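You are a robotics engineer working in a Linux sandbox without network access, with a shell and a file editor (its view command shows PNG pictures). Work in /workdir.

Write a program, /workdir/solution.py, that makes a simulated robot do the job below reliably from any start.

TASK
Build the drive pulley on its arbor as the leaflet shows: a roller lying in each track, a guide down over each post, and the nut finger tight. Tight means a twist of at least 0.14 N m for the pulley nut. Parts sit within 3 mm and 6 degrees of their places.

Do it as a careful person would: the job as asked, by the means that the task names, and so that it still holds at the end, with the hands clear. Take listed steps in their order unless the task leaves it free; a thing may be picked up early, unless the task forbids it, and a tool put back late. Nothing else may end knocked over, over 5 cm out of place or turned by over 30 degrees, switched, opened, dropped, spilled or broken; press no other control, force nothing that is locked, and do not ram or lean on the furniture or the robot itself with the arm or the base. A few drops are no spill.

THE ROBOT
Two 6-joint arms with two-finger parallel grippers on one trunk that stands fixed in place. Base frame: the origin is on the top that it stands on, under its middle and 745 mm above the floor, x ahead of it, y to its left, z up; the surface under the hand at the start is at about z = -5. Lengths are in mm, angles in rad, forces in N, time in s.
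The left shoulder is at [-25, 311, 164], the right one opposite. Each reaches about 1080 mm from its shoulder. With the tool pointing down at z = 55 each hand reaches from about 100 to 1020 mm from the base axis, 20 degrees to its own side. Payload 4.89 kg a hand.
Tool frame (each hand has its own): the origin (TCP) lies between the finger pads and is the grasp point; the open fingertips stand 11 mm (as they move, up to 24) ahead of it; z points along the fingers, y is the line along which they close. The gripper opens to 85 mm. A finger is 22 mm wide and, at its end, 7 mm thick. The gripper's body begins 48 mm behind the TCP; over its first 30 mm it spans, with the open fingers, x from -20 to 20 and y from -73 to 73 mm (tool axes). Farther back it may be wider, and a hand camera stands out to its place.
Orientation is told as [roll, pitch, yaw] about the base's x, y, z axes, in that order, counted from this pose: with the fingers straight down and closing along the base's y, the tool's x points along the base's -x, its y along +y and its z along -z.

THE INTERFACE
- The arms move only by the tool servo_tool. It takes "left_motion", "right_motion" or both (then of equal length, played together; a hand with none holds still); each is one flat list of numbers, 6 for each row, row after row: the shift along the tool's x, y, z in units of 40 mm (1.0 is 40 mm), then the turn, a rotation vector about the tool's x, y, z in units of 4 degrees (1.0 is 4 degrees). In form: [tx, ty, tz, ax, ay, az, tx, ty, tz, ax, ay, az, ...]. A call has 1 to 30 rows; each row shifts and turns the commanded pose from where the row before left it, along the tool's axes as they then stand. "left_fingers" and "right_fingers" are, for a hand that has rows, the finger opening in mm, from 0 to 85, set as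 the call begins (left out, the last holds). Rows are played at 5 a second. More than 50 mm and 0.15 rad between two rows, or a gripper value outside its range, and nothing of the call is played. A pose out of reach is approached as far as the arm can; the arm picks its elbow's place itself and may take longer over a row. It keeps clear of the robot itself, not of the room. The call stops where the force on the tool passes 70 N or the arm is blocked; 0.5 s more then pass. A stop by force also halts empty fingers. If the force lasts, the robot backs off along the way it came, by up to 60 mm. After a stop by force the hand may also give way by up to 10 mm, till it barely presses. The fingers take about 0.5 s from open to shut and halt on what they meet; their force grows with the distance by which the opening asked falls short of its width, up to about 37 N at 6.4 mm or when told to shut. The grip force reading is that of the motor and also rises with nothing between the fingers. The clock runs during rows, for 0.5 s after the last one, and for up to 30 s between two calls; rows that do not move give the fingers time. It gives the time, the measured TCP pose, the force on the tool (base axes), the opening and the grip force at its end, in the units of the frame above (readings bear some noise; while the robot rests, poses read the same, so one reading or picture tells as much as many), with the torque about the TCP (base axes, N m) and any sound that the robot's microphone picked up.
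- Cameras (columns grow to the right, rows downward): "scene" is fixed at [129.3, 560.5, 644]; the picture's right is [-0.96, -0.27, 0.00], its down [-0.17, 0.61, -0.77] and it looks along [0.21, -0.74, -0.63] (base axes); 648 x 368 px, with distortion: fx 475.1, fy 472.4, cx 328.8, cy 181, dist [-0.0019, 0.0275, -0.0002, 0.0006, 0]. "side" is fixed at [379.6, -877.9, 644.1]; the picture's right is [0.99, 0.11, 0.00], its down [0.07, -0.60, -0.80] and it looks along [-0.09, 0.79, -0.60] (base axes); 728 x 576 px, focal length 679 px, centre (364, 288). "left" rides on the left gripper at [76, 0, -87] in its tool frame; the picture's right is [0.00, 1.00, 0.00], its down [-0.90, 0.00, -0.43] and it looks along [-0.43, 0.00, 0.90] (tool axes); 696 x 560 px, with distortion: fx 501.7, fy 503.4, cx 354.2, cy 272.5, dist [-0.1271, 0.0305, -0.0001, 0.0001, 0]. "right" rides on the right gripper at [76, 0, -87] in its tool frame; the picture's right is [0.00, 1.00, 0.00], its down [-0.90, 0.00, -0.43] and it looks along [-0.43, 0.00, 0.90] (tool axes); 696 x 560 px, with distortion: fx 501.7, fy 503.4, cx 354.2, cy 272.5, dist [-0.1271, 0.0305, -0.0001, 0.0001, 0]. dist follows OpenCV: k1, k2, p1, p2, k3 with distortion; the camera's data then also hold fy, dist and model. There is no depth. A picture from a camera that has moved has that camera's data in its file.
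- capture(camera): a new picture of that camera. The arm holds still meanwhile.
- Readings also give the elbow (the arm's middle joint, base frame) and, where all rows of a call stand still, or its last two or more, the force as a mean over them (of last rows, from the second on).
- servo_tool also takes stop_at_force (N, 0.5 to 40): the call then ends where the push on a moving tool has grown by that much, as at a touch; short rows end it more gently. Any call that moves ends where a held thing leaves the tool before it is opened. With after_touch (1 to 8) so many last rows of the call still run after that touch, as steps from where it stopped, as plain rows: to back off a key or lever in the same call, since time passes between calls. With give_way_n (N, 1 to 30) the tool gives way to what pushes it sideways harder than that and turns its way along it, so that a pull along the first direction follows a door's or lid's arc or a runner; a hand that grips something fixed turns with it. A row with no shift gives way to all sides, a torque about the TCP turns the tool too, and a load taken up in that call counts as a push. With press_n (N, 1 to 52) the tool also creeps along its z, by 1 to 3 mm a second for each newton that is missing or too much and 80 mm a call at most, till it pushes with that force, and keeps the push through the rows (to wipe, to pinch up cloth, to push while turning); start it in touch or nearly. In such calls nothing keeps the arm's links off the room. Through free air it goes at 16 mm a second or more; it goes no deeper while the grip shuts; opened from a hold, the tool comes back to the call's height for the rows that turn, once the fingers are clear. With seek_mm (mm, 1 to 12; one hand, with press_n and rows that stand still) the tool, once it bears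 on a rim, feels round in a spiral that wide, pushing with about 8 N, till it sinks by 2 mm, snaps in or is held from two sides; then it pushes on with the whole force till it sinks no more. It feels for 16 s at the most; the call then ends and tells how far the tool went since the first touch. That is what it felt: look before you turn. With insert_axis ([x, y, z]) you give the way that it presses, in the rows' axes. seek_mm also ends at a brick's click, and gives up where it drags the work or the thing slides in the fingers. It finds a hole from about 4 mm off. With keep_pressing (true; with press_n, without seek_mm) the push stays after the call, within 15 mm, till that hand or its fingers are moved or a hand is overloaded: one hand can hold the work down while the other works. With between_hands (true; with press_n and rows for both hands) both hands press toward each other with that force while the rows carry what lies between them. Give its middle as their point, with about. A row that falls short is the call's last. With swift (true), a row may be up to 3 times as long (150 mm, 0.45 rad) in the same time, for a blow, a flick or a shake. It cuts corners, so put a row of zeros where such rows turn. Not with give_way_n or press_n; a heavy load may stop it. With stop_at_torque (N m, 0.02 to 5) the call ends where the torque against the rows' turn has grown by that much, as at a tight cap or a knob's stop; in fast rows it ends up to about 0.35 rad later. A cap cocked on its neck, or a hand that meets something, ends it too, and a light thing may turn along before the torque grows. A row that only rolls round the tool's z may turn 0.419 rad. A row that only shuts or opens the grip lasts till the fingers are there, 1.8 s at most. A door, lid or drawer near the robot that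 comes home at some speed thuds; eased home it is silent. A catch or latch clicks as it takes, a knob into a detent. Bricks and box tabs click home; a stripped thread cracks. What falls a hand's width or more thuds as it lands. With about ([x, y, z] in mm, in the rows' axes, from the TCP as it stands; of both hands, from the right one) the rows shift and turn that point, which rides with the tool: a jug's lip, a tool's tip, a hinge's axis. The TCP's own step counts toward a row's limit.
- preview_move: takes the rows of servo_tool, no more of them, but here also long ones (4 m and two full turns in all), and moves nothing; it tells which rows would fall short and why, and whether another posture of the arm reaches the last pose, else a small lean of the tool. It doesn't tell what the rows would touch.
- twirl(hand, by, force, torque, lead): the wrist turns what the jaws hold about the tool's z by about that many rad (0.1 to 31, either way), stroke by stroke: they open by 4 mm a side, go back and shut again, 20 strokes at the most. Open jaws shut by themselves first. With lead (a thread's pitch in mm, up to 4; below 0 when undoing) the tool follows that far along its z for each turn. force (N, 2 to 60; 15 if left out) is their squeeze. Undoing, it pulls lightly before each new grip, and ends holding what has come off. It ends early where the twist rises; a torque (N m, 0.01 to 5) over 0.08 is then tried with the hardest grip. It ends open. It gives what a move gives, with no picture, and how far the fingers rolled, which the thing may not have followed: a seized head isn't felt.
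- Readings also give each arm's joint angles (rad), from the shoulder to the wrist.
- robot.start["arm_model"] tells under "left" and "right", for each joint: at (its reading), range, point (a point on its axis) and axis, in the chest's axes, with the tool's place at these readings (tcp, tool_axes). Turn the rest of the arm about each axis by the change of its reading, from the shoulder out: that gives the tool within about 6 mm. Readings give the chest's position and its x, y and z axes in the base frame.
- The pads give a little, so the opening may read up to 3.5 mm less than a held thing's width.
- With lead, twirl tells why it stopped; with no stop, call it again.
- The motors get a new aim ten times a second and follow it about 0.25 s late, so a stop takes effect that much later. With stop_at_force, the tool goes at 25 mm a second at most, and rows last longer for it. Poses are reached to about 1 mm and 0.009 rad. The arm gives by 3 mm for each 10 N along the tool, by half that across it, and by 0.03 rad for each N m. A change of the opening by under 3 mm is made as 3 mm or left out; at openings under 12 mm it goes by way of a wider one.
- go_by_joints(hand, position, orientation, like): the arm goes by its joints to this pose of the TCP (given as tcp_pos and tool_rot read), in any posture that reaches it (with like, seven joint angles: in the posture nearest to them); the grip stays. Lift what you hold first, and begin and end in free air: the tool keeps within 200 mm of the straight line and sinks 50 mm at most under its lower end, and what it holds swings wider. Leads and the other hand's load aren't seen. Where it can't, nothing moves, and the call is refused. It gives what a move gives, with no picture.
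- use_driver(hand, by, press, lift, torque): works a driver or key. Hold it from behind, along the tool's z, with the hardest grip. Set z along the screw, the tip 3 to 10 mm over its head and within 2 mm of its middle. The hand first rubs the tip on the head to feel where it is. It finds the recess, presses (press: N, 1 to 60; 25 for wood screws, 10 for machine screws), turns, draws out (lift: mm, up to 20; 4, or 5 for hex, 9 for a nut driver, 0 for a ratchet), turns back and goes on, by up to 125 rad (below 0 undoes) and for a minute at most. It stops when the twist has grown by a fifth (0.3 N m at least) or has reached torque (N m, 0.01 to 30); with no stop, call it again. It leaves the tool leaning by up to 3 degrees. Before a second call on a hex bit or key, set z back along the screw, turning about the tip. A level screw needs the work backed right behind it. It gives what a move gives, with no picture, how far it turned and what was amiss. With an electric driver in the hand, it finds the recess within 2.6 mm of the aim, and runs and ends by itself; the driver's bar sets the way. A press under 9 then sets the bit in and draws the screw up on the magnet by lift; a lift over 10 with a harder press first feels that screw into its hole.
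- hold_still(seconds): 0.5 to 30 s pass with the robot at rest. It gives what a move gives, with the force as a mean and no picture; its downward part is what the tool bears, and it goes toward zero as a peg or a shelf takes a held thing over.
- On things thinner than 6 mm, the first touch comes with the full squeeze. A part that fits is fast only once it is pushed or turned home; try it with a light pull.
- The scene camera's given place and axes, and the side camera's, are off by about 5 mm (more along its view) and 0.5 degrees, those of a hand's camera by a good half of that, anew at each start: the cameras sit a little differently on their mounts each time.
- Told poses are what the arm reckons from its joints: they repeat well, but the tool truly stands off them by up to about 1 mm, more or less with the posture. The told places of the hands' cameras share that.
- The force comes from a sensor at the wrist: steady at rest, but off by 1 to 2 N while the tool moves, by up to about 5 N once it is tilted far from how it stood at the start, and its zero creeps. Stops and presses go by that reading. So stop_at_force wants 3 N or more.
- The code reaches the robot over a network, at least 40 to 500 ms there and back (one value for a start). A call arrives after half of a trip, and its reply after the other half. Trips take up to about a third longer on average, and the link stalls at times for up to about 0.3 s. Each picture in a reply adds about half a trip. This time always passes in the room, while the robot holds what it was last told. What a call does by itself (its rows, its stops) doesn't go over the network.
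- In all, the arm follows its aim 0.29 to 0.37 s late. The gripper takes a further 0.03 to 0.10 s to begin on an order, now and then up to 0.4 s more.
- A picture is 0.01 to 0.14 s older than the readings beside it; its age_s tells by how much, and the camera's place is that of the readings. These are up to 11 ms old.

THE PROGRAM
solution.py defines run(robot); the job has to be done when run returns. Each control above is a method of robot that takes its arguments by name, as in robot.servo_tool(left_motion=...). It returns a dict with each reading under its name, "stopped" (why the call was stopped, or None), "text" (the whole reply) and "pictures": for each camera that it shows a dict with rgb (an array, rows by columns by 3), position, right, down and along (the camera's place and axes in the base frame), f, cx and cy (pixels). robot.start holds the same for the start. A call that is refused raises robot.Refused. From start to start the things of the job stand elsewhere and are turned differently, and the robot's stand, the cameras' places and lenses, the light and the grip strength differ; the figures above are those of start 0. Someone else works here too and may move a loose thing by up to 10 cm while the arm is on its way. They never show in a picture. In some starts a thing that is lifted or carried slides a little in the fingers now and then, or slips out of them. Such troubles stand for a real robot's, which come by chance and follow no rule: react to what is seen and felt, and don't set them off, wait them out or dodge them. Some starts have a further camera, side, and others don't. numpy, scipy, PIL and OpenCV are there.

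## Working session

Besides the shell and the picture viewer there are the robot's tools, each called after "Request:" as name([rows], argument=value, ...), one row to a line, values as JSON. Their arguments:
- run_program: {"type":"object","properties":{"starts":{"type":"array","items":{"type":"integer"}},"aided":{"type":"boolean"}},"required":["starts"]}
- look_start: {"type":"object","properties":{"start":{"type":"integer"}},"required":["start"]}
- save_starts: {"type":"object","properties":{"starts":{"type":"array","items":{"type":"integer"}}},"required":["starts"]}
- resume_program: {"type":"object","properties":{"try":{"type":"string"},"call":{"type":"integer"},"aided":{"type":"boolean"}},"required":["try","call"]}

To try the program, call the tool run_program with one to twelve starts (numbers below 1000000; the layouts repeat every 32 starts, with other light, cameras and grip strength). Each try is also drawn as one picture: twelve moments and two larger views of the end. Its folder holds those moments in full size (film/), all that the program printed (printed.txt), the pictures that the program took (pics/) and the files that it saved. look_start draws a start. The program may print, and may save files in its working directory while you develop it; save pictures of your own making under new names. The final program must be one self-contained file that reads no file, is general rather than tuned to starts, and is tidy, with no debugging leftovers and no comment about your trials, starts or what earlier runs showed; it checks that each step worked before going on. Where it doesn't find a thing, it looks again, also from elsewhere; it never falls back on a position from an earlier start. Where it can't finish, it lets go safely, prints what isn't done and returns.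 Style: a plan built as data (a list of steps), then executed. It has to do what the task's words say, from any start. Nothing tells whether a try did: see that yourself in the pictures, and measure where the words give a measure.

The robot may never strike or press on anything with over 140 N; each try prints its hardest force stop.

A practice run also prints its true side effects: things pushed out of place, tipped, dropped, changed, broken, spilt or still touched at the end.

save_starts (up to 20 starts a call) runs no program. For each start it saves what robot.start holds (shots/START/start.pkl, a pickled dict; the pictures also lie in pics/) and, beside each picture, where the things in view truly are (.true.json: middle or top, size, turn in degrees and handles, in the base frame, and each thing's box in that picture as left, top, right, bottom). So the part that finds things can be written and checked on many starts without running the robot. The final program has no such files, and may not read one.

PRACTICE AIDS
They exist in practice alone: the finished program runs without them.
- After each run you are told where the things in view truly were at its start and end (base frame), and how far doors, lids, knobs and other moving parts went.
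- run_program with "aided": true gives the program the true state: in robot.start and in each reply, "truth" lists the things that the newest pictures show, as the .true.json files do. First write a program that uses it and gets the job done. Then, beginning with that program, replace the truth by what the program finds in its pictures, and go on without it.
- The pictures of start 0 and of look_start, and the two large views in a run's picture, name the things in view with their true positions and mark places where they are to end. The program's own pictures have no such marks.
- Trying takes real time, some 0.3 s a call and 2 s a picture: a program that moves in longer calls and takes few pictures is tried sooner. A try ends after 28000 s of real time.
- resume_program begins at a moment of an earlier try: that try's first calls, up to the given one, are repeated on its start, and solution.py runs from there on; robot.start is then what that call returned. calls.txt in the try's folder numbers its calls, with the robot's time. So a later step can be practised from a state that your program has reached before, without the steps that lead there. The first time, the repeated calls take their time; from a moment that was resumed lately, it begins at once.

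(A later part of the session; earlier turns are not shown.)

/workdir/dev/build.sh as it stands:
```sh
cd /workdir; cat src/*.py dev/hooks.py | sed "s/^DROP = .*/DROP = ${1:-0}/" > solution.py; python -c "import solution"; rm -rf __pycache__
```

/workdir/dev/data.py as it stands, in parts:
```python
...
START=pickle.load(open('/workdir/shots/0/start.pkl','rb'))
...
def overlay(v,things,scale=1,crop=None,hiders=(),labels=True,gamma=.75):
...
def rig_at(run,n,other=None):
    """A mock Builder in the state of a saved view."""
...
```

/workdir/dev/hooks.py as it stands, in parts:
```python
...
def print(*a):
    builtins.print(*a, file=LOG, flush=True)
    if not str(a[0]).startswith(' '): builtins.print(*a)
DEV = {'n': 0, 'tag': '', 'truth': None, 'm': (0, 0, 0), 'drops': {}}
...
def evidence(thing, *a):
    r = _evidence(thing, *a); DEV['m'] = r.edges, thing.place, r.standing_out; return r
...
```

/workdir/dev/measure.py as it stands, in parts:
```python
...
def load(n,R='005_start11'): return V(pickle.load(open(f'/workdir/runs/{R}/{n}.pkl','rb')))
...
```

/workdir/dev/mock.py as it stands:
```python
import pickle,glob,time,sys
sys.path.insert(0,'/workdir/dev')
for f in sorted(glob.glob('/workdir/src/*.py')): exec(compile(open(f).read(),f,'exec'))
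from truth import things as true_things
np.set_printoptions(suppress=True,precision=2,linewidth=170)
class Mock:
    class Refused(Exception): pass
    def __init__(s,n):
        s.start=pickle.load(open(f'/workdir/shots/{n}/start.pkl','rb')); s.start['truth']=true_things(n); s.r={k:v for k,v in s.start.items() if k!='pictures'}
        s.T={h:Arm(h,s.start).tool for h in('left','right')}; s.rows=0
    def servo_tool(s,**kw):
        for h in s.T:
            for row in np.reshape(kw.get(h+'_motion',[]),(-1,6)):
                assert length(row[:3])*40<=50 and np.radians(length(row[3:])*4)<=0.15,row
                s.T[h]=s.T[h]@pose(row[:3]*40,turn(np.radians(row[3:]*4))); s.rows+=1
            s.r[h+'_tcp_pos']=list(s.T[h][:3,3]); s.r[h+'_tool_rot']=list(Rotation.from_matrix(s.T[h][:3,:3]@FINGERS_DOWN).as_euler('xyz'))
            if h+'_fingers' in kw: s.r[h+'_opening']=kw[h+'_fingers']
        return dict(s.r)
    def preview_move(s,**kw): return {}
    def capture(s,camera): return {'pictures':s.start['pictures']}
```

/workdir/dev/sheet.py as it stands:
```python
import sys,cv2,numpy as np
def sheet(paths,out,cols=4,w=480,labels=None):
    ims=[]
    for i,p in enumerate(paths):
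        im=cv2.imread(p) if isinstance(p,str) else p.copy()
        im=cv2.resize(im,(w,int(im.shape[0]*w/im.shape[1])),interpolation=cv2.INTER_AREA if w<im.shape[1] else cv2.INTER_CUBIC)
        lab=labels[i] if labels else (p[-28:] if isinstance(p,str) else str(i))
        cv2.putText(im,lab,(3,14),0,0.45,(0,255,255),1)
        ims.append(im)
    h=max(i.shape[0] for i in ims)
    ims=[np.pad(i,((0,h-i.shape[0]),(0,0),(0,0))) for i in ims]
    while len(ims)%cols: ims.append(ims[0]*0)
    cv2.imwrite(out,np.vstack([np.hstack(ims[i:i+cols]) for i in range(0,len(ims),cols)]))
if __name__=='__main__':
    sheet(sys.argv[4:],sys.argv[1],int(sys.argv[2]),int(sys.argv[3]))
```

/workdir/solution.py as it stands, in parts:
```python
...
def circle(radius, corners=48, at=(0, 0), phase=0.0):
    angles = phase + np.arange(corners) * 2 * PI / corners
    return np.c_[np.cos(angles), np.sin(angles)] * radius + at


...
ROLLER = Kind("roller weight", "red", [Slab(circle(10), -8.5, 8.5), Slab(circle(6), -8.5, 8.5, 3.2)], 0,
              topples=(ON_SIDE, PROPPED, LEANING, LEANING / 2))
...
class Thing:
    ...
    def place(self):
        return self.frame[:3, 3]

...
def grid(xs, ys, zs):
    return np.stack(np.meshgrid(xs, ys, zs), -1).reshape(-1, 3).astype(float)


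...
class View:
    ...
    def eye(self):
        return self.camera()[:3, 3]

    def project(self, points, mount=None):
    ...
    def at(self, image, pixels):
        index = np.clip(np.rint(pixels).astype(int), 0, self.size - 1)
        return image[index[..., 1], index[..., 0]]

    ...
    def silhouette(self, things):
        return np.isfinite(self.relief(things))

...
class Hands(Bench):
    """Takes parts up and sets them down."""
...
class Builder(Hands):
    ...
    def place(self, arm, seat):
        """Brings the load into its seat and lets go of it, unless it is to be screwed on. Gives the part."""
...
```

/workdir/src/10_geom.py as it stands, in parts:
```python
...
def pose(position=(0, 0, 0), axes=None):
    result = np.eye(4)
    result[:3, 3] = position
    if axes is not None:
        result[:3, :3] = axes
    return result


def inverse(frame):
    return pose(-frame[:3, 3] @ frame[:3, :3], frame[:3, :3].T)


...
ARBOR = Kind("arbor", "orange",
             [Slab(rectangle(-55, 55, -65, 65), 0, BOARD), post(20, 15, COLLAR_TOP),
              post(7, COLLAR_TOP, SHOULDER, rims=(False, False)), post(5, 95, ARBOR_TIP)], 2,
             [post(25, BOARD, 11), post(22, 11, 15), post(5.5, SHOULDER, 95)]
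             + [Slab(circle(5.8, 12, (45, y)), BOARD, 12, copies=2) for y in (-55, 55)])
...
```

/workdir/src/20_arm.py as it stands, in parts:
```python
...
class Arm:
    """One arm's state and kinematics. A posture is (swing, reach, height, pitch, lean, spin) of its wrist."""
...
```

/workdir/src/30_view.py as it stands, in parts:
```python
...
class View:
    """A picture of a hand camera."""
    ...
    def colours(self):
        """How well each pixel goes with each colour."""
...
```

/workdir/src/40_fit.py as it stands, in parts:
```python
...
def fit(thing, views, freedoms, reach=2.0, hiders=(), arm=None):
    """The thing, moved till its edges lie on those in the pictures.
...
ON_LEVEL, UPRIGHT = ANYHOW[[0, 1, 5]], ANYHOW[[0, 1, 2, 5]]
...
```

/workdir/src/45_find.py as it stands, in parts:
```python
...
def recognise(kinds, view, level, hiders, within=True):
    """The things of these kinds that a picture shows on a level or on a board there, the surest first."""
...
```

Request:
run_program(starts=[131,132,133,134,135,136,137,138,139,140])

```text
start 131: the program ran to its end; ended at 983 s after 631 calls; force stops 0; side effects: none; picture: runs/048_start131/film.png
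truly, at the start (base frame, mm): black spacer ring middle [410.0, -218.0, 12.0], turned -52.0 degrees; steel bush middle [344.0, -87.0, 10.0], turned -35.0 degrees; pulley half middle [84.0, -93.0, 14.0], turned -45.0 degrees; ramp plate middle [252.0, 130.0, -1.0], turned -118.0 degrees; pulley washer middle [440.0, -257.0, 12.0], turned -52.0 degrees; roller weight middle [193.0, -358.0, 3.0], turned 122.0 degrees; roller weight middle [215.0, -13.0, 3.0], turned 24.0 degrees; roller weight middle [270.0, -177.0, 11.0], turned -146.0 degrees; roller weight middle [100.0, -233.0, 3.0], turned -107.0 degrees; roller weight middle [281.0, -1.0, 3.0], turned 25.0 degrees; roller weight middle [445.0, -114.0, 3.0], turned -134.0 degrees; nylon guide middle [164.0, -205.0, 1.0], turned -88.0 degrees; nylon guide middle [379.0, -112.0, 1.0], turned 21.0 degrees; nylon guide middle [413.0, -427.0, 1.0], turned 67.0 degrees; pulley nut middle [170.0, 65.0, -1.0], turned 60.0 degrees; leaflet middle [550.0, -21.0, 125.0], turned -52.0 degrees
truly, at the end (base frame, mm): black spacer ring middle [410.0, -218.0, 12.0], turned -52.0 degrees; steel bush middle [344.0, -87.0, 10.0], turned -35.0 degrees; pulley half middle [84.0, -93.0, 14.0], turned -45.0 degrees; ramp plate middle [252.0, 130.0, -1.0], turned -118.0 degrees; pulley washer middle [440.0, -257.0, 12.0], turned -52.0 degrees; roller weight middle [193.0, -358.0, 3.0], turned 122.0 degrees; roller weight middle [215.0, -13.0, 3.0], turned 24.0 degrees; roller weight middle [132.0, -150.0, 3.0], turned 45.0 degrees; roller weight middle [100.0, -233.0, 3.0], turned -107.0 degrees; roller weight middle [281.0, -1.0, 3.0], turned 25.0 degrees; roller weight middle [445.0, -114.0, 3.0], turned -134.0 degrees;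 nylon guide middle [164.0, -205.0, 1.0], turned -88.0 degrees; nylon guide middle [379.0, -112.0, 1.0], turned 21.0 degrees; nylon guide middle [413.0, -427.0, 1.0], turned 67.0 degrees; pulley nut middle [170.0, 65.0, -1.0], turned 60.0 degrees; roller board middle [325.0, -337.0, -1.0], turned -51.0 degrees
Could not make room round the arbor: there is no free spot for the roller weight.
Not done: make room round the arbor; put the spacer ring on the arbor; put the bush on the spacer ring; press the pulley half onto the bush; lay a roller in track 1; lay a roller in track 2; lay a roller in track 3; lay a roller in track 4; lay a roller in track 5; lay a roller in track 6; make sure that no roller has been upset; put the ramp plate on; push a guide down over post 1; push a guide down over post 2; push a guide down over post 3; put the washer on; screw the nut on finger tight; clear the hands away and check the pulley.

start 132: the program ran to its end; ended at 1107 s after 441 calls; force stops 0; side effects: none; picture: runs/048_start132/film.png
truly, at the start (base frame, mm): black spacer ring middle [467.0, -152.0, 12.0], turned -76.0 degrees; steel bush middle [504.0, 20.0, 10.0], turned 120.0 degrees; pulley half middle [145.0, 226.0, 14.0], turned -21.0 degrees; ramp plate middle [330.0, 164.0, -1.0], turned -121.0 degrees; pulley washer middle [479.0, -201.0, 12.0], turned -76.0 degrees; roller weight middle [497.0, -427.0, 2.0], turned 28.0 degrees; roller weight middle [343.0, -101.0, 10.0], turned 69.0 degrees; roller weight middle [568.0, -282.0, 2.0], turned -64.0 degrees; roller weight middle [499.0, -39.0, 2.0], turned -164.0 degrees; roller weight middle [248.0, -65.0, 2.0], turned 75.0 degrees; roller weight middle [395.0, -396.0, 3.0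], turned 38.0 degrees; nylon guide middle [253.0, 38.0, 1.0], turned 81.0 degrees; nylon guide middle [389.0, 61.0, 1.0], turned 165.0 degrees; nylon guide middle [245.0, -352.0, 1.0], turned 29.0 degrees; pulley nut middle [445.0, 117.0, -1.0], turned -89.0 degrees; ring board middle [481.0, -211.0, 2.0], turned -76.0 degrees
truly, at the end (base frame, mm): black spacer ring middle [386.0, -52.0, 24.0], turned -93.0 degrees; steel bush middle [386.0, -53.0, 43.0], turned 103.0 degrees; pulley half middle [386.0, -52.0, 47.0], turned -61.0 degrees; ramp plate middle [386.0, -52.0, 66.0], turned -61.0 degrees; pulley washer middle [386.0, -52.0, 74.0], turned 11.0 degrees; roller weight middle [400.0, -77.0, 48.0], turned 29.0 degrees; roller weight middle [414.0, -53.0, 48.0], turned -91.0 degrees; roller weight middle [373.0, -28.0, 49.0], turned 29.0 degrees; roller weight middle [371.0, -76.0, 48.0], turned -32.0 degrees; roller weight middle [358.0, -51.0, 48.0], turned 89.0 degrees; roller weight middle [400.0, -28.0, 49.0], turned 149.0 degrees; nylon guide middle [422.0, -74.0, 63.0], turned -31.0 degrees; nylon guide middle [350.0, -73.0, 63.0], turned -151.0 degrees; nylon guide middle [387.0, -11.0, 63.0], turned 89.0 degrees; pulley nut middle [386.0, -52.0, 81.0], turned -140.0 degrees; ring board middle [481.0, -211.0, 2.0], turned -76.0 degrees
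The pulley is built.

start 133: the program ran to its end; ended at 1122 s after 460 calls; force stops 0; side effects: none; picture: runs/048_start133/film.png
truly, at the start (base frame, mm): black spacer ring middle [406.0, -114.0, 10.0], turned -75.0 degrees; steel bush middle [479.0, -40.0, 8.0], turned 144.0 degrees; pulley half middle [113.0, 84.0, 12.0], turned 14.0 degrees; ramp plate middle [326.0, 205.0, -3.0], turned 173.0 degrees; pulley washer middle [419.0, -163.0, 10.0], turned -75.0 degrees; roller weight middle [136.0, -60.0, 0.0], turned -147.0 degrees; roller weight middle [370.0, -296.0, 0.0], turned 21.0 degrees; roller weight middle [542.0, -120.0, 0.0], turned 140.0 degrees; roller weight middle [228.0, 43.0, 0.0], turned 50.0 degrees; roller weight middle [379.0, 18.0, 8.0], turned 48.0 degrees; roller weight middle [225.0, -72.0, 0.0], turned -35.0 degrees; nylon guide middle [234.0, -10.0, -1.0], turned 110.0 degrees; nylon guide middle [490.0, 67.0, -1.0], turned -71.0 degrees; nylon guide middle [326.0, 110.0, -1.0], turned 100.0 degrees; pulley nut middle [430.0, 19.0, -4.0], turned -162.0 degrees; ring board middle [421.0, -172.0, -1.0], turned -75.0 degrees
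truly, at the end (base frame, mm): black spacer ring middle [336.0, 9.0, 22.0], turned -11.0 degrees; steel bush middle [337.0, 9.0, 41.0], turned -161.0 degrees; pulley half middle [337.0, 9.0, 45.0], turned 12.0 degrees; ramp plate middle [337.0, 9.0, 64.0], turned 132.0 degrees; pulley washer middle [336.0, 9.0, 71.0], turned -16.0 degrees; roller weight middle [318.0, 30.0, 46.0], turned -137.0 degrees; roller weight middle [365.0, 15.0, 46.0], turned 102.0 degrees; roller weight middle [309.0, 3.0, 46.0], turned -78.0 degrees; roller weight middle [329.0, -17.0, 46.0], turned 162.0 degrees; roller weight middle [346.0, 36.0, 46.0], turned 162.0 degrees; roller weight middle [355.0, -12.0, 46.0], turned -139.0 degrees; nylon guide middle [368.0, 37.0, 61.0], turned 42.0 degrees; nylon guide middle [345.0, -32.0, 61.0], turned -78.0 degrees; nylon guide middle [297.0, 22.0, 61.0], turned 162.0 degrees; pulley nut middle [337.0, 9.0, 79.0], turned 115.0 degrees; ring board middle [421.0, -172.0, -1.0], turned -75.0 degrees
The pulley is built.

start 134: the program ran to its end; ended at 946 s after 418 calls; force stops 0; side effects: none; picture: runs/048_start134/film.png
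truly, at the start (base frame, mm): black spacer ring middle [433.0, -190.0, 20.0], turned -78.0 degrees; steel bush middle [495.0, 54.0, 17.0], turned -17.0 degrees; pulley half middle [189.0, 6.0, 22.0], turned 101.0 degrees; ramp plate middle [273.0, 256.0, 6.0], turned 38.0 degrees; pulley washer middle [444.0, -238.0, 19.0], turned -78.0 degrees; roller weight middle [265.0, 90.0, 10.0], turned -100.0 degrees; roller weight middle [414.0, 15.0, 10.0], turned 39.0 degrees; roller weight middle [552.0, -227.0, 10.0], turned 172.0 degrees; roller weight middle [270.0, -327.0, 18.0], turned 79.0 degrees; roller weight middle [103.0, -175.0, 10.0], turned 4.0 degrees; roller weight middle [463.0, 6.0, 10.0], turned -61.0 degrees; nylon guide middle [164.0, -246.0, 9.0], turned 21.0 degrees; nylon guide middle [372.0, 131.0, 9.0], turned 10.0 degrees; nylon guide middle [471.0, -86.0, 9.0], turned -163.0 degrees; pulley nut middle [317.0, 46.0, 6.0], turned 88.0 degrees; leaflet middle [634.0, 67.0, 133.0], turned -75.0 degrees
truly, at the end (base frame, mm): black spacer ring middle [334.0, -62.0, 31.0], turned 169.0 degrees; steel bush middle [334.0, -62.0, 50.0], turned -37.0 degrees; pulley half middle [335.0, -62.0, 54.0], turned 71.0 degrees; ramp plate middle [334.0, -62.0, 74.0], turned 71.0 degrees; pulley washer middle [334.0, -62.0, 81.0], turned 9.0 degrees; roller weight middle [307.0, -67.0, 56.0], turned -78.0 degrees; roller weight middle [317.0, -41.0, 56.0], turned -139.0 degrees; roller weight middle [325.0, -87.0, 56.0], turned -19.0 degrees; roller weight middle [353.0, -82.0, 56.0], turned 39.0 degrees; roller weight middle [362.0, -57.0, 56.0], turned 101.0 degrees; roller weight middle [344.0, -36.0, 56.0], turned -19.0 degrees; nylon guide middle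 [303.0, -89.0, 70.0], turned -139.0 degrees; nylon guide middle [373.0, -75.0, 70.0], turned -19.0 degrees; nylon guide middle [326.0, -21.0, 70.0], turned 101.0 degrees; pulley nut middle [334.0, -62.0, 88.0], turned 85.0 degrees; roller board middle [308.0, -279.0, 6.0], turned -84.0 degrees
The pulley is built.

start 135: the program ran to its end; ended at 976 s after 439 calls; force stops 0; side effects: none; picture: runs/048_start135/film.png
truly, at the start (base frame, mm): black spacer ring middle [475.0, -221.0, 18.0], turned -82.0 degrees; steel bush middle [209.0, -131.0, 16.0], turned -44.0 degrees; pulley half middle [188.0, 11.0, 20.0], turned 142.0 degrees; ramp plate middle [549.0, 224.0, 5.0], turned 53.0 degrees; pulley washer middle [482.0, -271.0, 18.0], turned -82.0 degrees; roller weight middle [324.0, -137.0, 8.0], turned 101.0 degrees; roller weight middle [506.0, -118.0, 8.0], turned 9.0 degrees; roller weight middle [555.0, -300.0, 8.0], turned 48.0 degrees; roller weight middle [557.0, -228.0, 8.0], turned 85.0 degrees; roller weight middle [525.0, -29.0, 8.0], turned 125.0 degrees; roller weight middle [445.0, -78.0, 16.0], turned 164.0 degrees; nylon guide middle [232.0, -210.0, 7.0], turned 8.0 degrees; nylon guide middle [575.0, -193.0, 7.0], turned 100.0 degrees; nylon guide middle [316.0, -57.0, 7.0], turned -117.0 degrees; pulley nut middle [434.0, 71.0, 5.0], turned -107.0 degrees; ring board middle [484.0, -281.0, 8.0], turned -82.0 degrees
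truly, at the end (base frame, mm): black spacer ring middle [410.0, -76.0, 30.0], turned 70.0 degrees; steel bush middle [409.0, -76.0, 49.0], turned -53.0 degrees; pulley half middle [410.0, -76.0, 53.0], turned 111.0 degrees; ramp plate middle [410.0, -76.0, 72.0], turned 111.0 degrees; pulley washer middle [409.0, -76.0, 80.0], turned 96.0 degrees; roller weight middle [382.0, -71.0, 54.0], turned -99.0 degrees; roller weight middle [438.0, -80.0, 54.0], turned 80.0 degrees; roller weight middle [392.0, -97.0, 55.0], turned 139.0 degrees; roller weight middle [400.0, -49.0, 55.0], turned -159.0 degrees; roller weight middle [419.0, -101.0, 54.0], turned 21.0 degrees; roller weight middle [428.0, -54.0, 54.0], turned 141.0 degrees; nylon guide middle [403.0, -117.0, 69.0], turned -99.0 degrees; nylon guide middle [449.0, -61.0, 69.0], turned 21.0 degrees; nylon guide middle [378.0, -50.0, 69.0], turned 141.0 degrees; pulley nut middle [409.0, -76.0, 87.0], turned -131.0 degrees; roller board middle [364.0, -272.0, 4.0], turned -84.0 degrees
The pulley is built.

start 136: the program ran to its end; ended at 1123 s after 483 calls; force stops 0; side effects: none; picture: runs/048_start136/film.png
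truly, at the start (base frame, mm): black spacer ring middle [416.0, -131.0, 14.0], turned -53.0 degrees; steel bush middle [94.0, -245.0, 12.0], turned 110.0 degrees; pulley half middle [216.0, 68.0, 16.0], turned 166.0 degrees; ramp plate middle [236.0, 284.0, 1.0], turned -161.0 degrees; pulley washer middle [447.0, -171.0, 14.0], turned -53.0 degrees; roller weight middle [293.0, -171.0, 14.0], turned 145.0 degrees; roller weight middle [288.0, -95.0, 12.0], turned -53.0 degrees; roller weight middle [182.0, -288.0, 4.0], turned 30.0 degrees; roller weight middle [424.0, -363.0, 4.0], turned 54.0 degrees; roller weight middle [377.0, -399.0, 4.0], turned 65.0 degrees; roller weight middle [273.0, -388.0, 4.0], turned 160.0 degrees; nylon guide middle [229.0, -278.0, 3.0], turned -48.0 degrees; nylon guide middle [73.0, 70.0, 3.0], turned -124.0 degrees; nylon guide middle [-49.0, 70.0, 3.0], turned 29.0 degrees; pulley nut middle [164.0, 231.0, 1.0], turned 127.0 degrees; leaflet middle [526.0, 30.0, 127.0], turned -54.0 degrees
truly, at the end (base frame, mm): black spacer ring middle [245.0, -63.0, 26.0], turned -78.0 degrees; pulley half middle [245.0, -63.0, 49.0], turned 141.0 degrees; ramp plate middle [245.0, -63.0, 68.0], turned 141.0 degrees; pulley washer middle [244.0, -63.0, 76.0], turned -109.0 degrees; roller weight middle [271.0, -53.0, 50.0], turned -67.0 degrees; roller weight middle [241.0, -91.0, 50.0], turned 171.0 degrees; roller weight middle [267.0, -80.0, 50.0], turned 51.0 degrees; roller weight middle [249.0, -35.0, 50.0], turned 171.0 degrees; nylon guide middle [260.0, -101.0, 65.0], turned -68.0 degrees; nylon guide middle [203.0, -57.0, 65.0], turned 171.0 degrees; nylon guide middle [271.0, -30.0, 65.0], turned 52.0 degrees; pulley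 nut middle [245.0, -63.0, 83.0], turned 64.0 degrees; roller board middle [303.0, -234.0, 0.0], turned -55.0 degrees; ring board middle [453.0, -179.0, 4.0], turned -53.0 degrees; leaflet middle [526.0, 30.0, 127.0], turned -54.0 degrees
The pulley is built.

start 137: the program ran to its end; ended at 894 s after 421 calls; force stops 0; side effects: none; picture: runs/048_start137/film.png
truly, at the start (base frame, mm): black spacer ring middle [463.0, -206.0, 12.0], turned -76.0 degrees; steel bush middle [271.0, -109.0, 9.0], turned -168.0 degrees; pulley half middle [240.0, 158.0, 14.0], turned -67.0 degrees; ramp plate middle [419.0, 173.0, -2.0], turned -56.0 degrees; pulley washer middle [476.0, -254.0, 11.0], turned -76.0 degrees; roller weight middle [604.0, -334.0, 2.0], turned 93.0 degrees; roller weight middle [456.0, 19.0, 2.0], turned 24.0 degrees; roller weight middle [209.0, -106.0, 2.0], turned 22.0 degrees; roller weight middle [490.0, -68.0, 2.0], turned -160.0 degrees; roller weight middle [173.0, -168.0, 2.0], turned 130.0 degrees; roller weight middle [312.0, -59.0, 10.0], turned 141.0 degrees; nylon guide middle [126.0, -75.0, 1.0], turned 124.0 degrees; nylon guide middle [501.0, -24.0, 1.0], turned -59.0 degrees; nylon guide middle [237.0, -327.0, 1.0], turned 76.0 degrees; pulley nut middle [377.0, 50.0, -2.0], turned -116.0 degrees; ring board middle [478.0, -264.0, 1.0], turned -76.0 degrees
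truly, at the end (base frame, mm): black spacer ring middle [350.0, -84.0, 24.0], turned -98.0 degrees; steel bush middle [350.0, -84.0, 42.0], turned 172.0 degrees; pulley half middle [350.0, -84.0, 47.0], turned -111.0 degrees; ramp plate middle [349.0, -84.0, 66.0], turned -111.0 degrees; pulley washer middle [349.0, -84.0, 73.0], turned 13.0 degrees; roller weight middle [340.0, -110.0, 48.0], turned -21.0 degrees; roller weight middle [378.0, -79.0, 48.0], turned 99.0 degrees; roller weight middle [322.0, -88.0, 48.0], turned 99.0 degrees; roller weight middle [367.0, -105.0, 48.0], turned -141.0 degrees; roller weight middle [360.0, -58.0, 48.0], turned 159.0 degrees; roller weight middle [333.0, -61.0, 48.0], turned -141.0 degrees; nylon guide middle [311.0, -69.0, 63.0], turned 159.0 degrees; nylon guide middle [382.0, -58.0, 63.0], turned 39.0 degrees; nylon guide middle [356.0, -125.0, 63.0], turned -81.0 degrees; pulley nut middle [350.0, -84.0, 80.0], turned -157.0 degrees; roller board middle [315.0, -282.0, -2.0], turned -81.0 degrees
The pulley is built.

start 138: the program ran to its end; ended at 1030 s after 461 calls; force stops 0; side effects: none; picture: runs/048_start138/film.png
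truly, at the start (base frame, mm): black spacer ring middle [436.0, -272.0, 15.0], turned -93.0 degrees; steel bush middle [288.0, -457.0, 13.0], turned 9.0 degrees; pulley half middle [233.0, -7.0, 17.0], turned 137.0 degrees; ramp plate middle [491.0, 63.0, 2.0], turned 99.0 degrees; pulley washer middle [433.0, -322.0, 15.0], turned -93.0 degrees; roller weight middle [311.0, -150.0, 6.0], turned -64.0 degrees; roller weight middle [433.0, -133.0, 14.0], turned -85.0 degrees; roller weight middle [521.0, -245.0, 6.0], turned -9.0 degrees; roller weight middle [285.0, -142.0, 6.0], turned -122.0 degrees; roller weight middle [504.0, -97.0, 6.0], turned 157.0 degrees; roller weight middle [181.0, -117.0, 6.0], turned -64.0 degrees; nylon guide middle [286.0, 146.0, 4.0], turned -32.0 degrees; nylon guide middle [483.0, -174.0, 4.0], turned 132.0 degrees; nylon guide middle [550.0, -293.0, 4.0], turned 17.0 degrees; pulley nut middle [505.0, 198.0, 2.0], turned 71.0 degrees; ring board middle [433.0, -332.0, 5.0], turned -93.0 degrees
truly, at the end (base frame, mm): black spacer ring middle [387.0, -134.0, 27.0], turned -31.0 degrees; steel bush middle [387.0, -134.0, 46.0], turned 80.0 degrees; pulley half middle [387.0, -134.0, 50.0], turned 118.0 degrees; ramp plate middle [387.0, -134.0, 69.0], turned 118.0 degrees; pulley washer middle [387.0, -134.0, 77.0], turned 76.0 degrees; roller weight middle [360.0, -133.0, 52.0], turned 88.0 degrees; roller weight middle [402.0, -111.0, 52.0], turned 148.0 degrees; roller weight middle [372.0, -158.0, 52.0], turned 147.0 degrees; roller weight middle [375.0, -110.0, 52.0], turned -151.0 degrees; roller weight middle [400.0, -159.0, 52.0], turned -153.0 degrees; roller weight middle [415.0, -136.0, 52.0], turned -93.0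 degrees; nylon guide middle [386.0, -176.0, 66.0], turned -92.0 degrees; nylon guide middle [352.0, -112.0, 66.0], turned 148.0 degrees; nylon guide middle [424.0, -115.0, 66.0], turned 28.0 degrees; pulley nut middle [387.0, -134.0, 84.0], turned 85.0 degrees; roller board middle [313.0, -321.0, 2.0], turned -93.0 degrees
The pulley is built.

start 139: the program ran to its end; ended at 1264 s after 525 calls; force stops 0; side effects: none; picture: runs/048_start139/film.png
truly, at the start (base frame, mm): black spacer ring middle [436.0, -238.0, 19.0], turned -112.0 degrees; steel bush middle [289.0, -171.0, 10.0], turned -8.0 degrees; pulley half middle [454.0, 238.0, 21.0], turned 144.0 degrees; ramp plate middle [363.0, 72.0, 6.0], turned 104.0 degrees; pulley washer middle [417.0, -285.0, 19.0], turned -112.0 degrees; roller weight middle [150.0, -19.0, 9.0], turned 2.0 degrees; roller weight middle [50.0, -232.0, 9.0], turned -67.0 degrees; roller weight middle [314.0, -349.0, 9.0], turned -115.0 degrees; roller weight middle [220.0, -31.0, 8.0], turned -160.0 degrees; roller weight middle [306.0, -41.0, 17.0], turned 126.0 degrees; roller weight middle [164.0, -64.0, 9.0], turned 90.0 degrees; nylon guide middle [250.0, 150.0, 8.0], turned 96.0 degrees; nylon guide middle [227.0, -87.0, 8.0], turned 109.0 degrees; nylon guide middle [447.0, -55.0, 8.0], turned 110.0 degrees; pulley nut middle [443.0, -168.0, 5.0], turned 96.0 degrees; ring board middle [414.0, -294.0, 8.0], turned -112.0 degrees
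truly, at the end (base frame, mm): black spacer ring middle [299.0, -80.0, 31.0], turned -13.0 degrees; steel bush middle [299.0, -80.0, 50.0], turned -1.0 degrees; pulley half middle [300.0, -80.0, 54.0], turned 97.0 degrees; ramp plate middle [300.0, -80.0, 73.0], turned 98.0 degrees; pulley washer middle [299.0, -80.0, 81.0], turned 88.0 degrees; roller weight middle [322.0, -63.0, 55.0], turned 127.0 degrees; roller weight middle [297.0, -53.0, 55.0], turned 7.0 degrees; roller weight middle [326.0, -91.0, 55.0], turned 67.0 degrees; roller weight middle [274.0, -69.0, 55.0], turned 65.0 degrees; roller weight middle [277.0, -97.0, 55.0], turned 127.0 degrees; roller weight middle [303.0, -109.0, 55.0], turned 6.0 degrees; nylon guide middle [284.0, -119.0, 70.0], turned -112.0 degrees; nylon guide middle [341.0, -75.0, 70.0], turned 8.0 degrees; nylon guide middle [274.0, -47.0, 70.0], turned 127.0 degrees; pulley nut middle [299.0, -80.0, 88.0], turned 109.0 degrees; roller board middle [209.0, -259.0, 5.0], turned -98.0 degrees
The pulley is built.

start 140: the program ran to its end; ended at 1252 s after 603 calls; force stops 0; side effects: none; picture: runs/048_start140/film.png
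truly, at the start (base frame, mm): black spacer ring middle [401.0, -212.0, 10.0], turned -76.0 degrees; steel bush middle [196.0, -394.0, 8.0], turned 159.0 degrees; pulley half middle [162.0, 42.0, 12.0], turned 28.0 degrees; ramp plate middle [374.0, 124.0, -3.0], turned -97.0 degrees; pulley washer middle [413.0, -261.0, 10.0], turned -76.0 degrees; roller weight middle [418.0, -5.0, 0.0], turned -121.0 degrees; roller weight middle [132.0, -178.0, 0.0], turned 90.0 degrees; roller weight middle [470.0, -94.0, 0.0], turned 3.0 degrees; roller weight middle [80.0, -154.0, 0.0], turned 56.0 degrees; roller weight middle [480.0, -8.0, 0.0], turned -112.0 degrees; roller weight middle [288.0, 26.0, 0.0], turned 91.0 degrees; nylon guide middle [172.0, -89.0, -1.0], turned -33.0 degrees; nylon guide middle [125.0, -101.0, -1.0], turned -143.0 degrees; nylon guide middle [221.0, -103.0, -1.0], turned 121.0 degrees; pulley nut middle [488.0, 161.0, -3.0], turned 92.0 degrees; leaflet middle [657.0, 18.0, 123.0], turned -99.0 degrees
truly, at the end (base frame, mm): black spacer ring middle [332.0, -77.0, 22.0], turned 159.0 degrees; steel bush middle [332.0, -77.0, 41.0], turned 140.0 degrees; pulley half middle [332.0, -77.0, 45.0], turned 41.0 degrees; ramp plate middle [332.0, -77.0, 64.0], turned 162.0 degrees; pulley washer middle [331.0, -77.0, 72.0], turned -80.0 degrees; roller weight middle [326.0, -50.0, 46.0], turned 11.0 degrees; roller weight middle [337.0, -105.0, 46.0], turned -169.0 degrees; roller weight middle [311.0, -96.0, 47.0], turned -49.0 degrees; roller weight middle [359.0, -87.0, 47.0], turned 71.0 degrees; roller weight middle [306.0, -68.0, 47.0], turned 71.0 degrees; roller weight middle [353.0, -59.0, 47.0], turned -48.0 degrees; nylon guide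 middle [345.0, -38.0, 61.0], turned 72.0 degrees; nylon guide middle [360.0, -108.0, 61.0], turned -49.0 degrees; nylon guide middle [291.0, -86.0, 61.0], turned -168.0 degrees; pulley nut middle [332.0, -77.0, 79.0], turned 55.0 degrees; roller board middle [252.0, -261.0, -4.0], turned -94.0 degrees
The pulley is built.
```

```bash
cd /workdir/dev; ls ../runs/048_start131/pics/*.png | xargs -n1 basename | head -36 | tr '\n' ' '; cat > pv.py <<'E'
# pv.py RUN cols w i j k: the i-th pictures of a clean run
from data import *
F=sorted(glob.glob('/workdir/runs/%s/pics/*.png'%sys.argv[1]),key=lambda f:int(f.split('/')[-1].split('_')[0]))
I=[int(x) for x in sys.argv[4:]]
sheet([cv2.imread(F[i]) for i in I],'/tmp/a.png',int(sys.argv[2]),int(sys.argv[3]),['%d %s'%(i,F[i].split('/')[-1]) for i in I])
E
./py pv.py 048_start131 4 380 4 9 17 19 22 24 25 26 27 28 29 30
```

```text
000_left.png 000_right.png 000_scene.png 000_side.png 006_right.png 012_right.png 019_right.png 026_left.png 029_left.png 035_left.png 039_left.png 045_left.png 052_right.png 055_right.png 059_right.png 063_right.png 066_right.png 070_right.png 074_right.png 077_right.png 081_right.png 087_right.png 096_right.png 100_right.png 104_right.png 109_right.png 113_right.png 122_right.png 128_right.png 131_right.png 135_right.png 138_right.png 141_right.png 145_right.png 148_right.png 151_right.png xargs: basename: terminated by signal 13
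```

View /tmp/a.png

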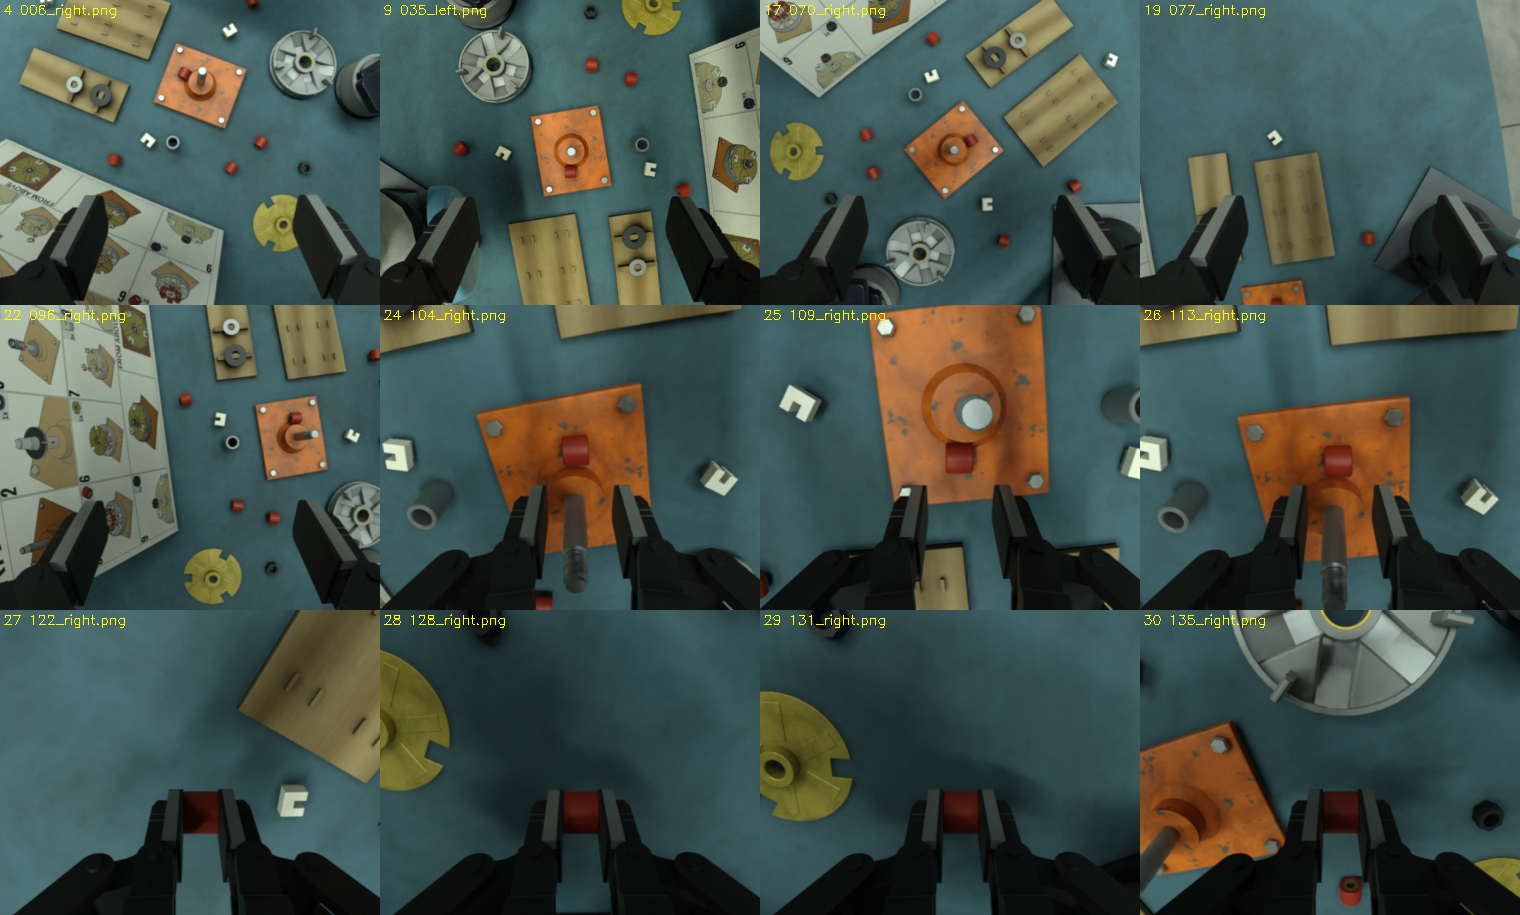

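```bash
cd /workdir/dev; cat >> data.py <<'E'
def clean_views(run,openings={}):
    """Views of a run without hooks."""
    import json
    arms={h:Arm(h,START) for h in('left','right')}; T0={h:a.tool for h,a in arms.items()}
    for f in sorted(glob.glob('/workdir/runs/%s/pics/*.png'%run),key=lambda f:int(f.split('/')[-1].split('_')[0])):
        n,h=f.split('/')[-1][:-4].split('_')
        if h not in arms or n=='000': continue
        j=json.load(open(f[:-4]+'.json')); j['rgb']=cv2.imread(f)[:,:,::-1]; a=arms[h]; p=START['pictures'][h]
        C=lambda j: pose(j['position'],np.array([j['right'],j['down'],j['along']]).T)
        a.tool=C(j)@inverse(C(p))@T0[h]; a.opening=openings.get(int(n),85.)
        v=View(j,a,np.zeros((0,4))); v.n=int(n); yield v
E
cat > t5.py <<'E'
from data import *
V={}
for v in clean_views('048_start131',{n:16.5 for n in range(120,200)}):
    V[v.n]=v
    if v.n>140: break
a=V[6].arm; print(np.round(a.whites,2))
ar=max(recognise([ARBOR],V[6],-5,[]),key=lambda t:t.score)
for ns in (26,29,35,39,45),(52,55,59,63,66):
    vs=[V[n] for n in ns]; m=ar
    for reach in (20,10,5,3,1): m=fit(m,vs,UPRIGHT,reach,arm=vs[0].arm)
    print(vs[0].arm.mount,m.place,[round(evidence(m,v,[]).all_round,2) for v in vs])
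ims=[]
for n in 122,128,135:
    v=V[n]; ims+=[overlay(v,[]),cv2.cvtColor(np.uint8(255*np.where(v.open,v.colours['mat'],.5)),cv2.COLOR_GRAY2BGR)]
sheet(ims[::2]+ims[1::2],'/tmp/a.png',3,500,['']*6)
E
./py t5.py
```

```text
[[0.95 1.05 0.99]
 [0.94 1.06 1.01]
 [0.94 1.05 1.  ]
 [0.94 1.06 1.01]
 [0.94 1.05 1.01]
 [0.93 1.06 1.01]
 [0.95 1.06 0.99]
 [0.95 1.06 0.99]
 [0.93 1.06 1.02]
 [0.91 1.07 1.02]
 [0.96 1.06 0.98]
 [0.94 1.06 1.  ]
 [0.74 1.1  1.16]]
[-1.29 -2.09  0.87 -0.    0.01  0.  ] [ 255.35 -148.84   -7.8 ] [np.float64(0.91), np.float64(0.83), np.float64(0.94), np.float64(0.93), np.float64(0.83)]
[-3.55 -1.6  -0.08 -0.    0.01 -0.  ] [ 255.07 -148.27   -8.11] [np.float64(0.88), np.float64(0.85), np.float64(0.95), np.float64(0.95), np.float64(0.87)]
```

View /tmp/a.png

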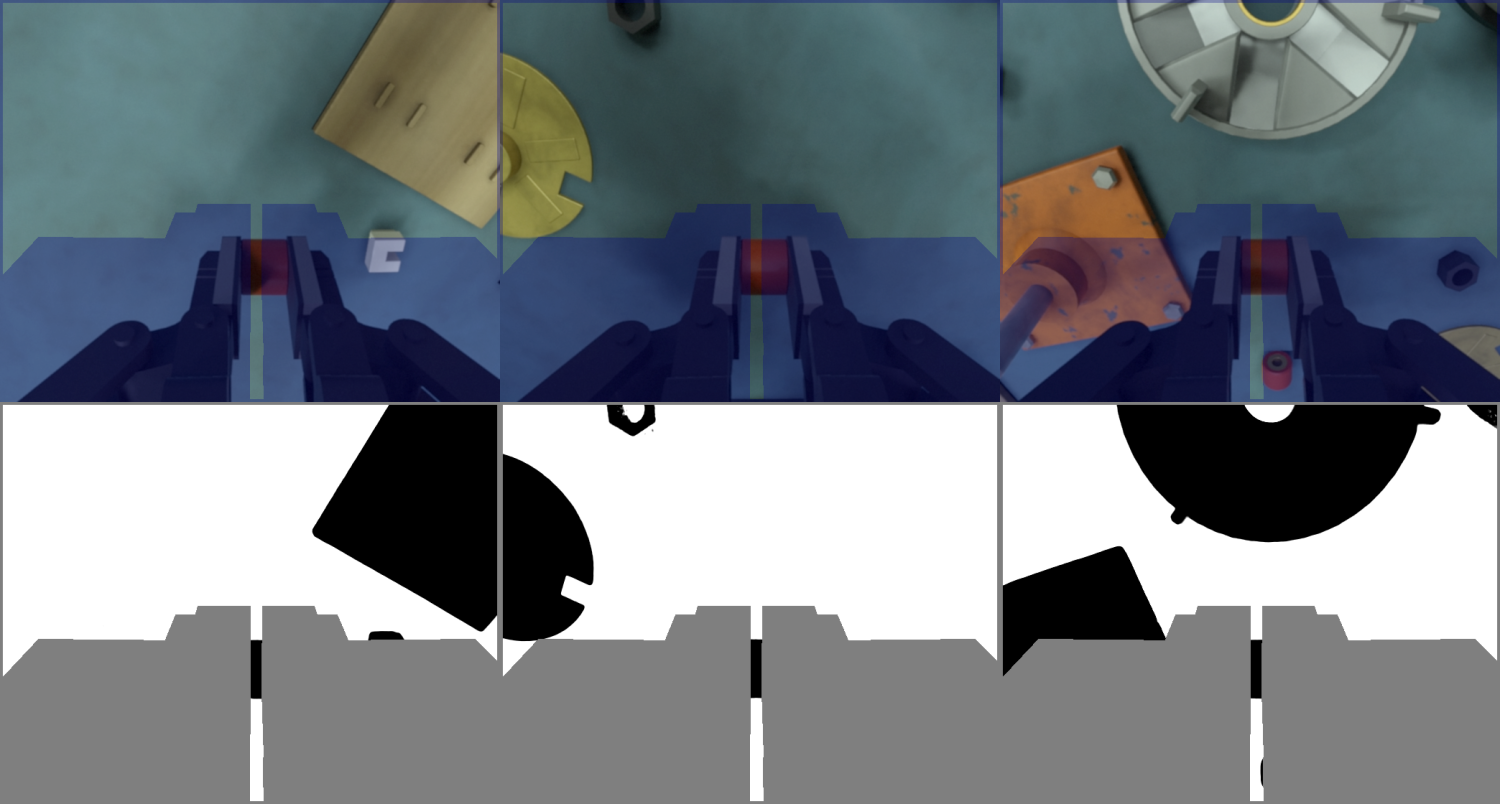

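```bash
cd /workdir/dev; sh build.sh; cat >> ../solution.py <<'E'

_bare = Hands.is_bare
def _b(spot, view, load):
    r = _bare(spot, view, load); print('bare', r, spot.round(), 'view', DEV['n']); DEV['b'] = DEV.get('b', 0) + 1
    if DEV['b'] > 2 or r: raise SystemExit
    return r
Hands.is_bare = staticmethod(_b)
E
```

```text
(no output)
```

Request:
run_program(starts=[131], aided=true)

```text
start 131: the program ran to its end; ended at 192 s after 91 calls; force stops 0; side effects: va roller2 is still touched; picture: runs/049_start131/film.png
truly, at the start (base frame, mm): black spacer ring middle [410.0, -218.0, 12.0], turned -52.0 degrees; steel bush middle [344.0, -87.0, 10.0], turned -35.0 degrees; pulley half middle [84.0, -93.0, 14.0], turned -45.0 degrees; ramp plate middle [252.0, 130.0, -1.0], turned -118.0 degrees; pulley washer middle [440.0, -257.0, 12.0], turned -52.0 degrees; roller weight middle [193.0, -358.0, 3.0], turned 122.0 degrees; roller weight middle [215.0, -13.0, 3.0], turned 24.0 degrees; roller weight middle [270.0, -177.0, 11.0], turned -146.0 degrees; roller weight middle [100.0, -233.0, 3.0], turned -107.0 degrees; roller weight middle [281.0, -1.0, 3.0], turned 25.0 degrees; roller weight middle [445.0, -114.0, 3.0], turned -134.0 degrees; nylon guide middle [164.0, -205.0, 1.0], turned -88.0 degrees; nylon guide middle [379.0, -112.0, 1.0], turned 21.0 degrees; nylon guide middle [413.0, -427.0, 1.0], turned 67.0 degrees; pulley nut middle [170.0, 65.0, -1.0], turned 60.0 degrees; leaflet middle [550.0, -21.0, 125.0], turned -52.0 degrees
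truly, at the end (base frame, mm): black spacer ring middle [410.0, -218.0, 12.0], turned -52.0 degrees; steel bush middle [344.0, -87.0, 10.0], turned -35.0 degrees; pulley half middle [84.0, -93.0, 14.0], turned -45.0 degrees; ramp plate middle [252.0, 130.0, -1.0], turned -118.0 degrees; pulley washer middle [440.0, -257.0, 12.0], turned -52.0 degrees; roller weight middle [193.0, -358.0, 3.0], turned 122.0 degrees; roller weight middle [215.0, -13.0, 3.0], turned 24.0 degrees; roller weight middle [372.0, -480.0, 51.0], turned 68.0 degrees; roller weight middle [100.0, -233.0, 3.0], turned -107.0 degrees; roller weight middle [281.0, -1.0, 3.0], turned 25.0 degrees; roller weight middle [445.0, -114.0, 3.0], turned -134.0 degrees; nylon guide middle [164.0, -205.0, 1.0], turned -88.0 degrees; nylon guide middle [379.0, -112.0, 1.0], turned 21.0 degrees; nylon guide middle [413.0, -427.0, 1.0], turned 67.0 degrees; pulley nut middle [170.0, 65.0, -1.0], turned 60.0 degrees; roller board middle [325.0, -337.0, -1.0], turned -51.0 degrees
bare True [ 372. -480.   -8.] view 22
```

```bash
cd /workdir; cat src/*.py > solution.py; cd dev; cat > t6.py <<'E'
from data import *
b,arm0,v0=rig_at('049_start131',22); print('rerun load',v0.d['load'][1][:3,3],v0.d['opening'],v0.d['mount'])
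M=np.array([-3.55,-1.6,-.08,0,0,0]); V={}
g=clean_views('048_start131',{n:v0.d['opening'] for n in range(120,200)})
for v in g:
    V[v.n]=v
    if v.n==66:
        m=max(recognise([ARBOR],V[6],-5,[]),key=lambda t:t.score)
        for reach in (20,10,5,3,1): m=fit(m,[V[n] for n in (52,55,59,63,66)],UPRIGHT,reach,arm=v.arm)
    if v.n>140: break
ims=[]
def count(v,held):
    spot=np.r_[held.place[:2],-8]; px=v.project(spot+grid(range(-24,25,3),range(-24,25,3),[0])); sh=v.at(v.open&~v.silhouette([held]),px); bad=px[sh][v.at(v.colours['mat'],px[sh])<.15]
    im=overlay(v,[held],labels=False)
    for q in px[sh]: cv2.circle(im,tuple(int(x) for x in q),0,(0,255,0),-1)
    for q in bad: cv2.circle(im,tuple(int(x) for x in q),1,(0,255,255),-1)
    ims.append(cv2.resize(im[190:450,220:480],None,fx=1.9,fy=1.9)); return len(bad)
print(count(v0,Thing(ROLLER,v0.tool@v0.d['load'][1])))
L=v0.d['load'][1]
for n in 122,128:
    v=V[n]; held=Thing(ROLLER,v.tool@L); c=v.tool[:3,1]
    held=fit(held,[v],np.diag([3,.5,.02,.001,.001,.1])@np.kron(np.eye(2),[np.cross(c,Z),c,Z]),2); L=inverse(v.tool)@held.frame
    print(n,L[:3,3],count(v,held),v.tool[:3,2],v.tool[:3,3])
sheet(ims,'/tmp/a.png',3,494,['rerun','122','128'])
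E
./py t6.py; sed -n 100,123p ../runs/048_start131/calls.txt | tr '\n' ';' | cut -c1-900
```

```text
rerun load [-3.96  0.   27.6 ] 16.8 [-3.43 -1.98 -0.48 -0.    0.01 -0.  ]
3
122 [-4.88  0.   27.59] 0 [-0. -0. -1.] [ 360.96 -475.54   74.75]
128 [-6.43  0.   27.6 ] 0 [ 0.  0. -1.] [115.39 151.83  75.6 ]
100 238.2 s servo_tool;101 238.6 s preview_move;102 245.1 s servo_tool;103 245.4 s capture;104 246.8 s preview_move;105 248.9 s servo_tool;106 249.2 s capture;107 249.8 s preview_move;108 253.1 s servo_tool;109 253.4 s capture;110 254.0 s preview_move;111 257.1 s servo_tool;112 257.4 s capture;113 258.0 s preview_move;114 262.5 s servo_tool;115 262.8 s capture;116 263.4 s preview_move;117 267.7 s servo_tool;118 268.0 s capture;119 268.7 s preview_move;120 274.8 s servo_tool;121 275.1 s capture;122 275.7 s preview_move;123 280.8 s servo_tool;
```

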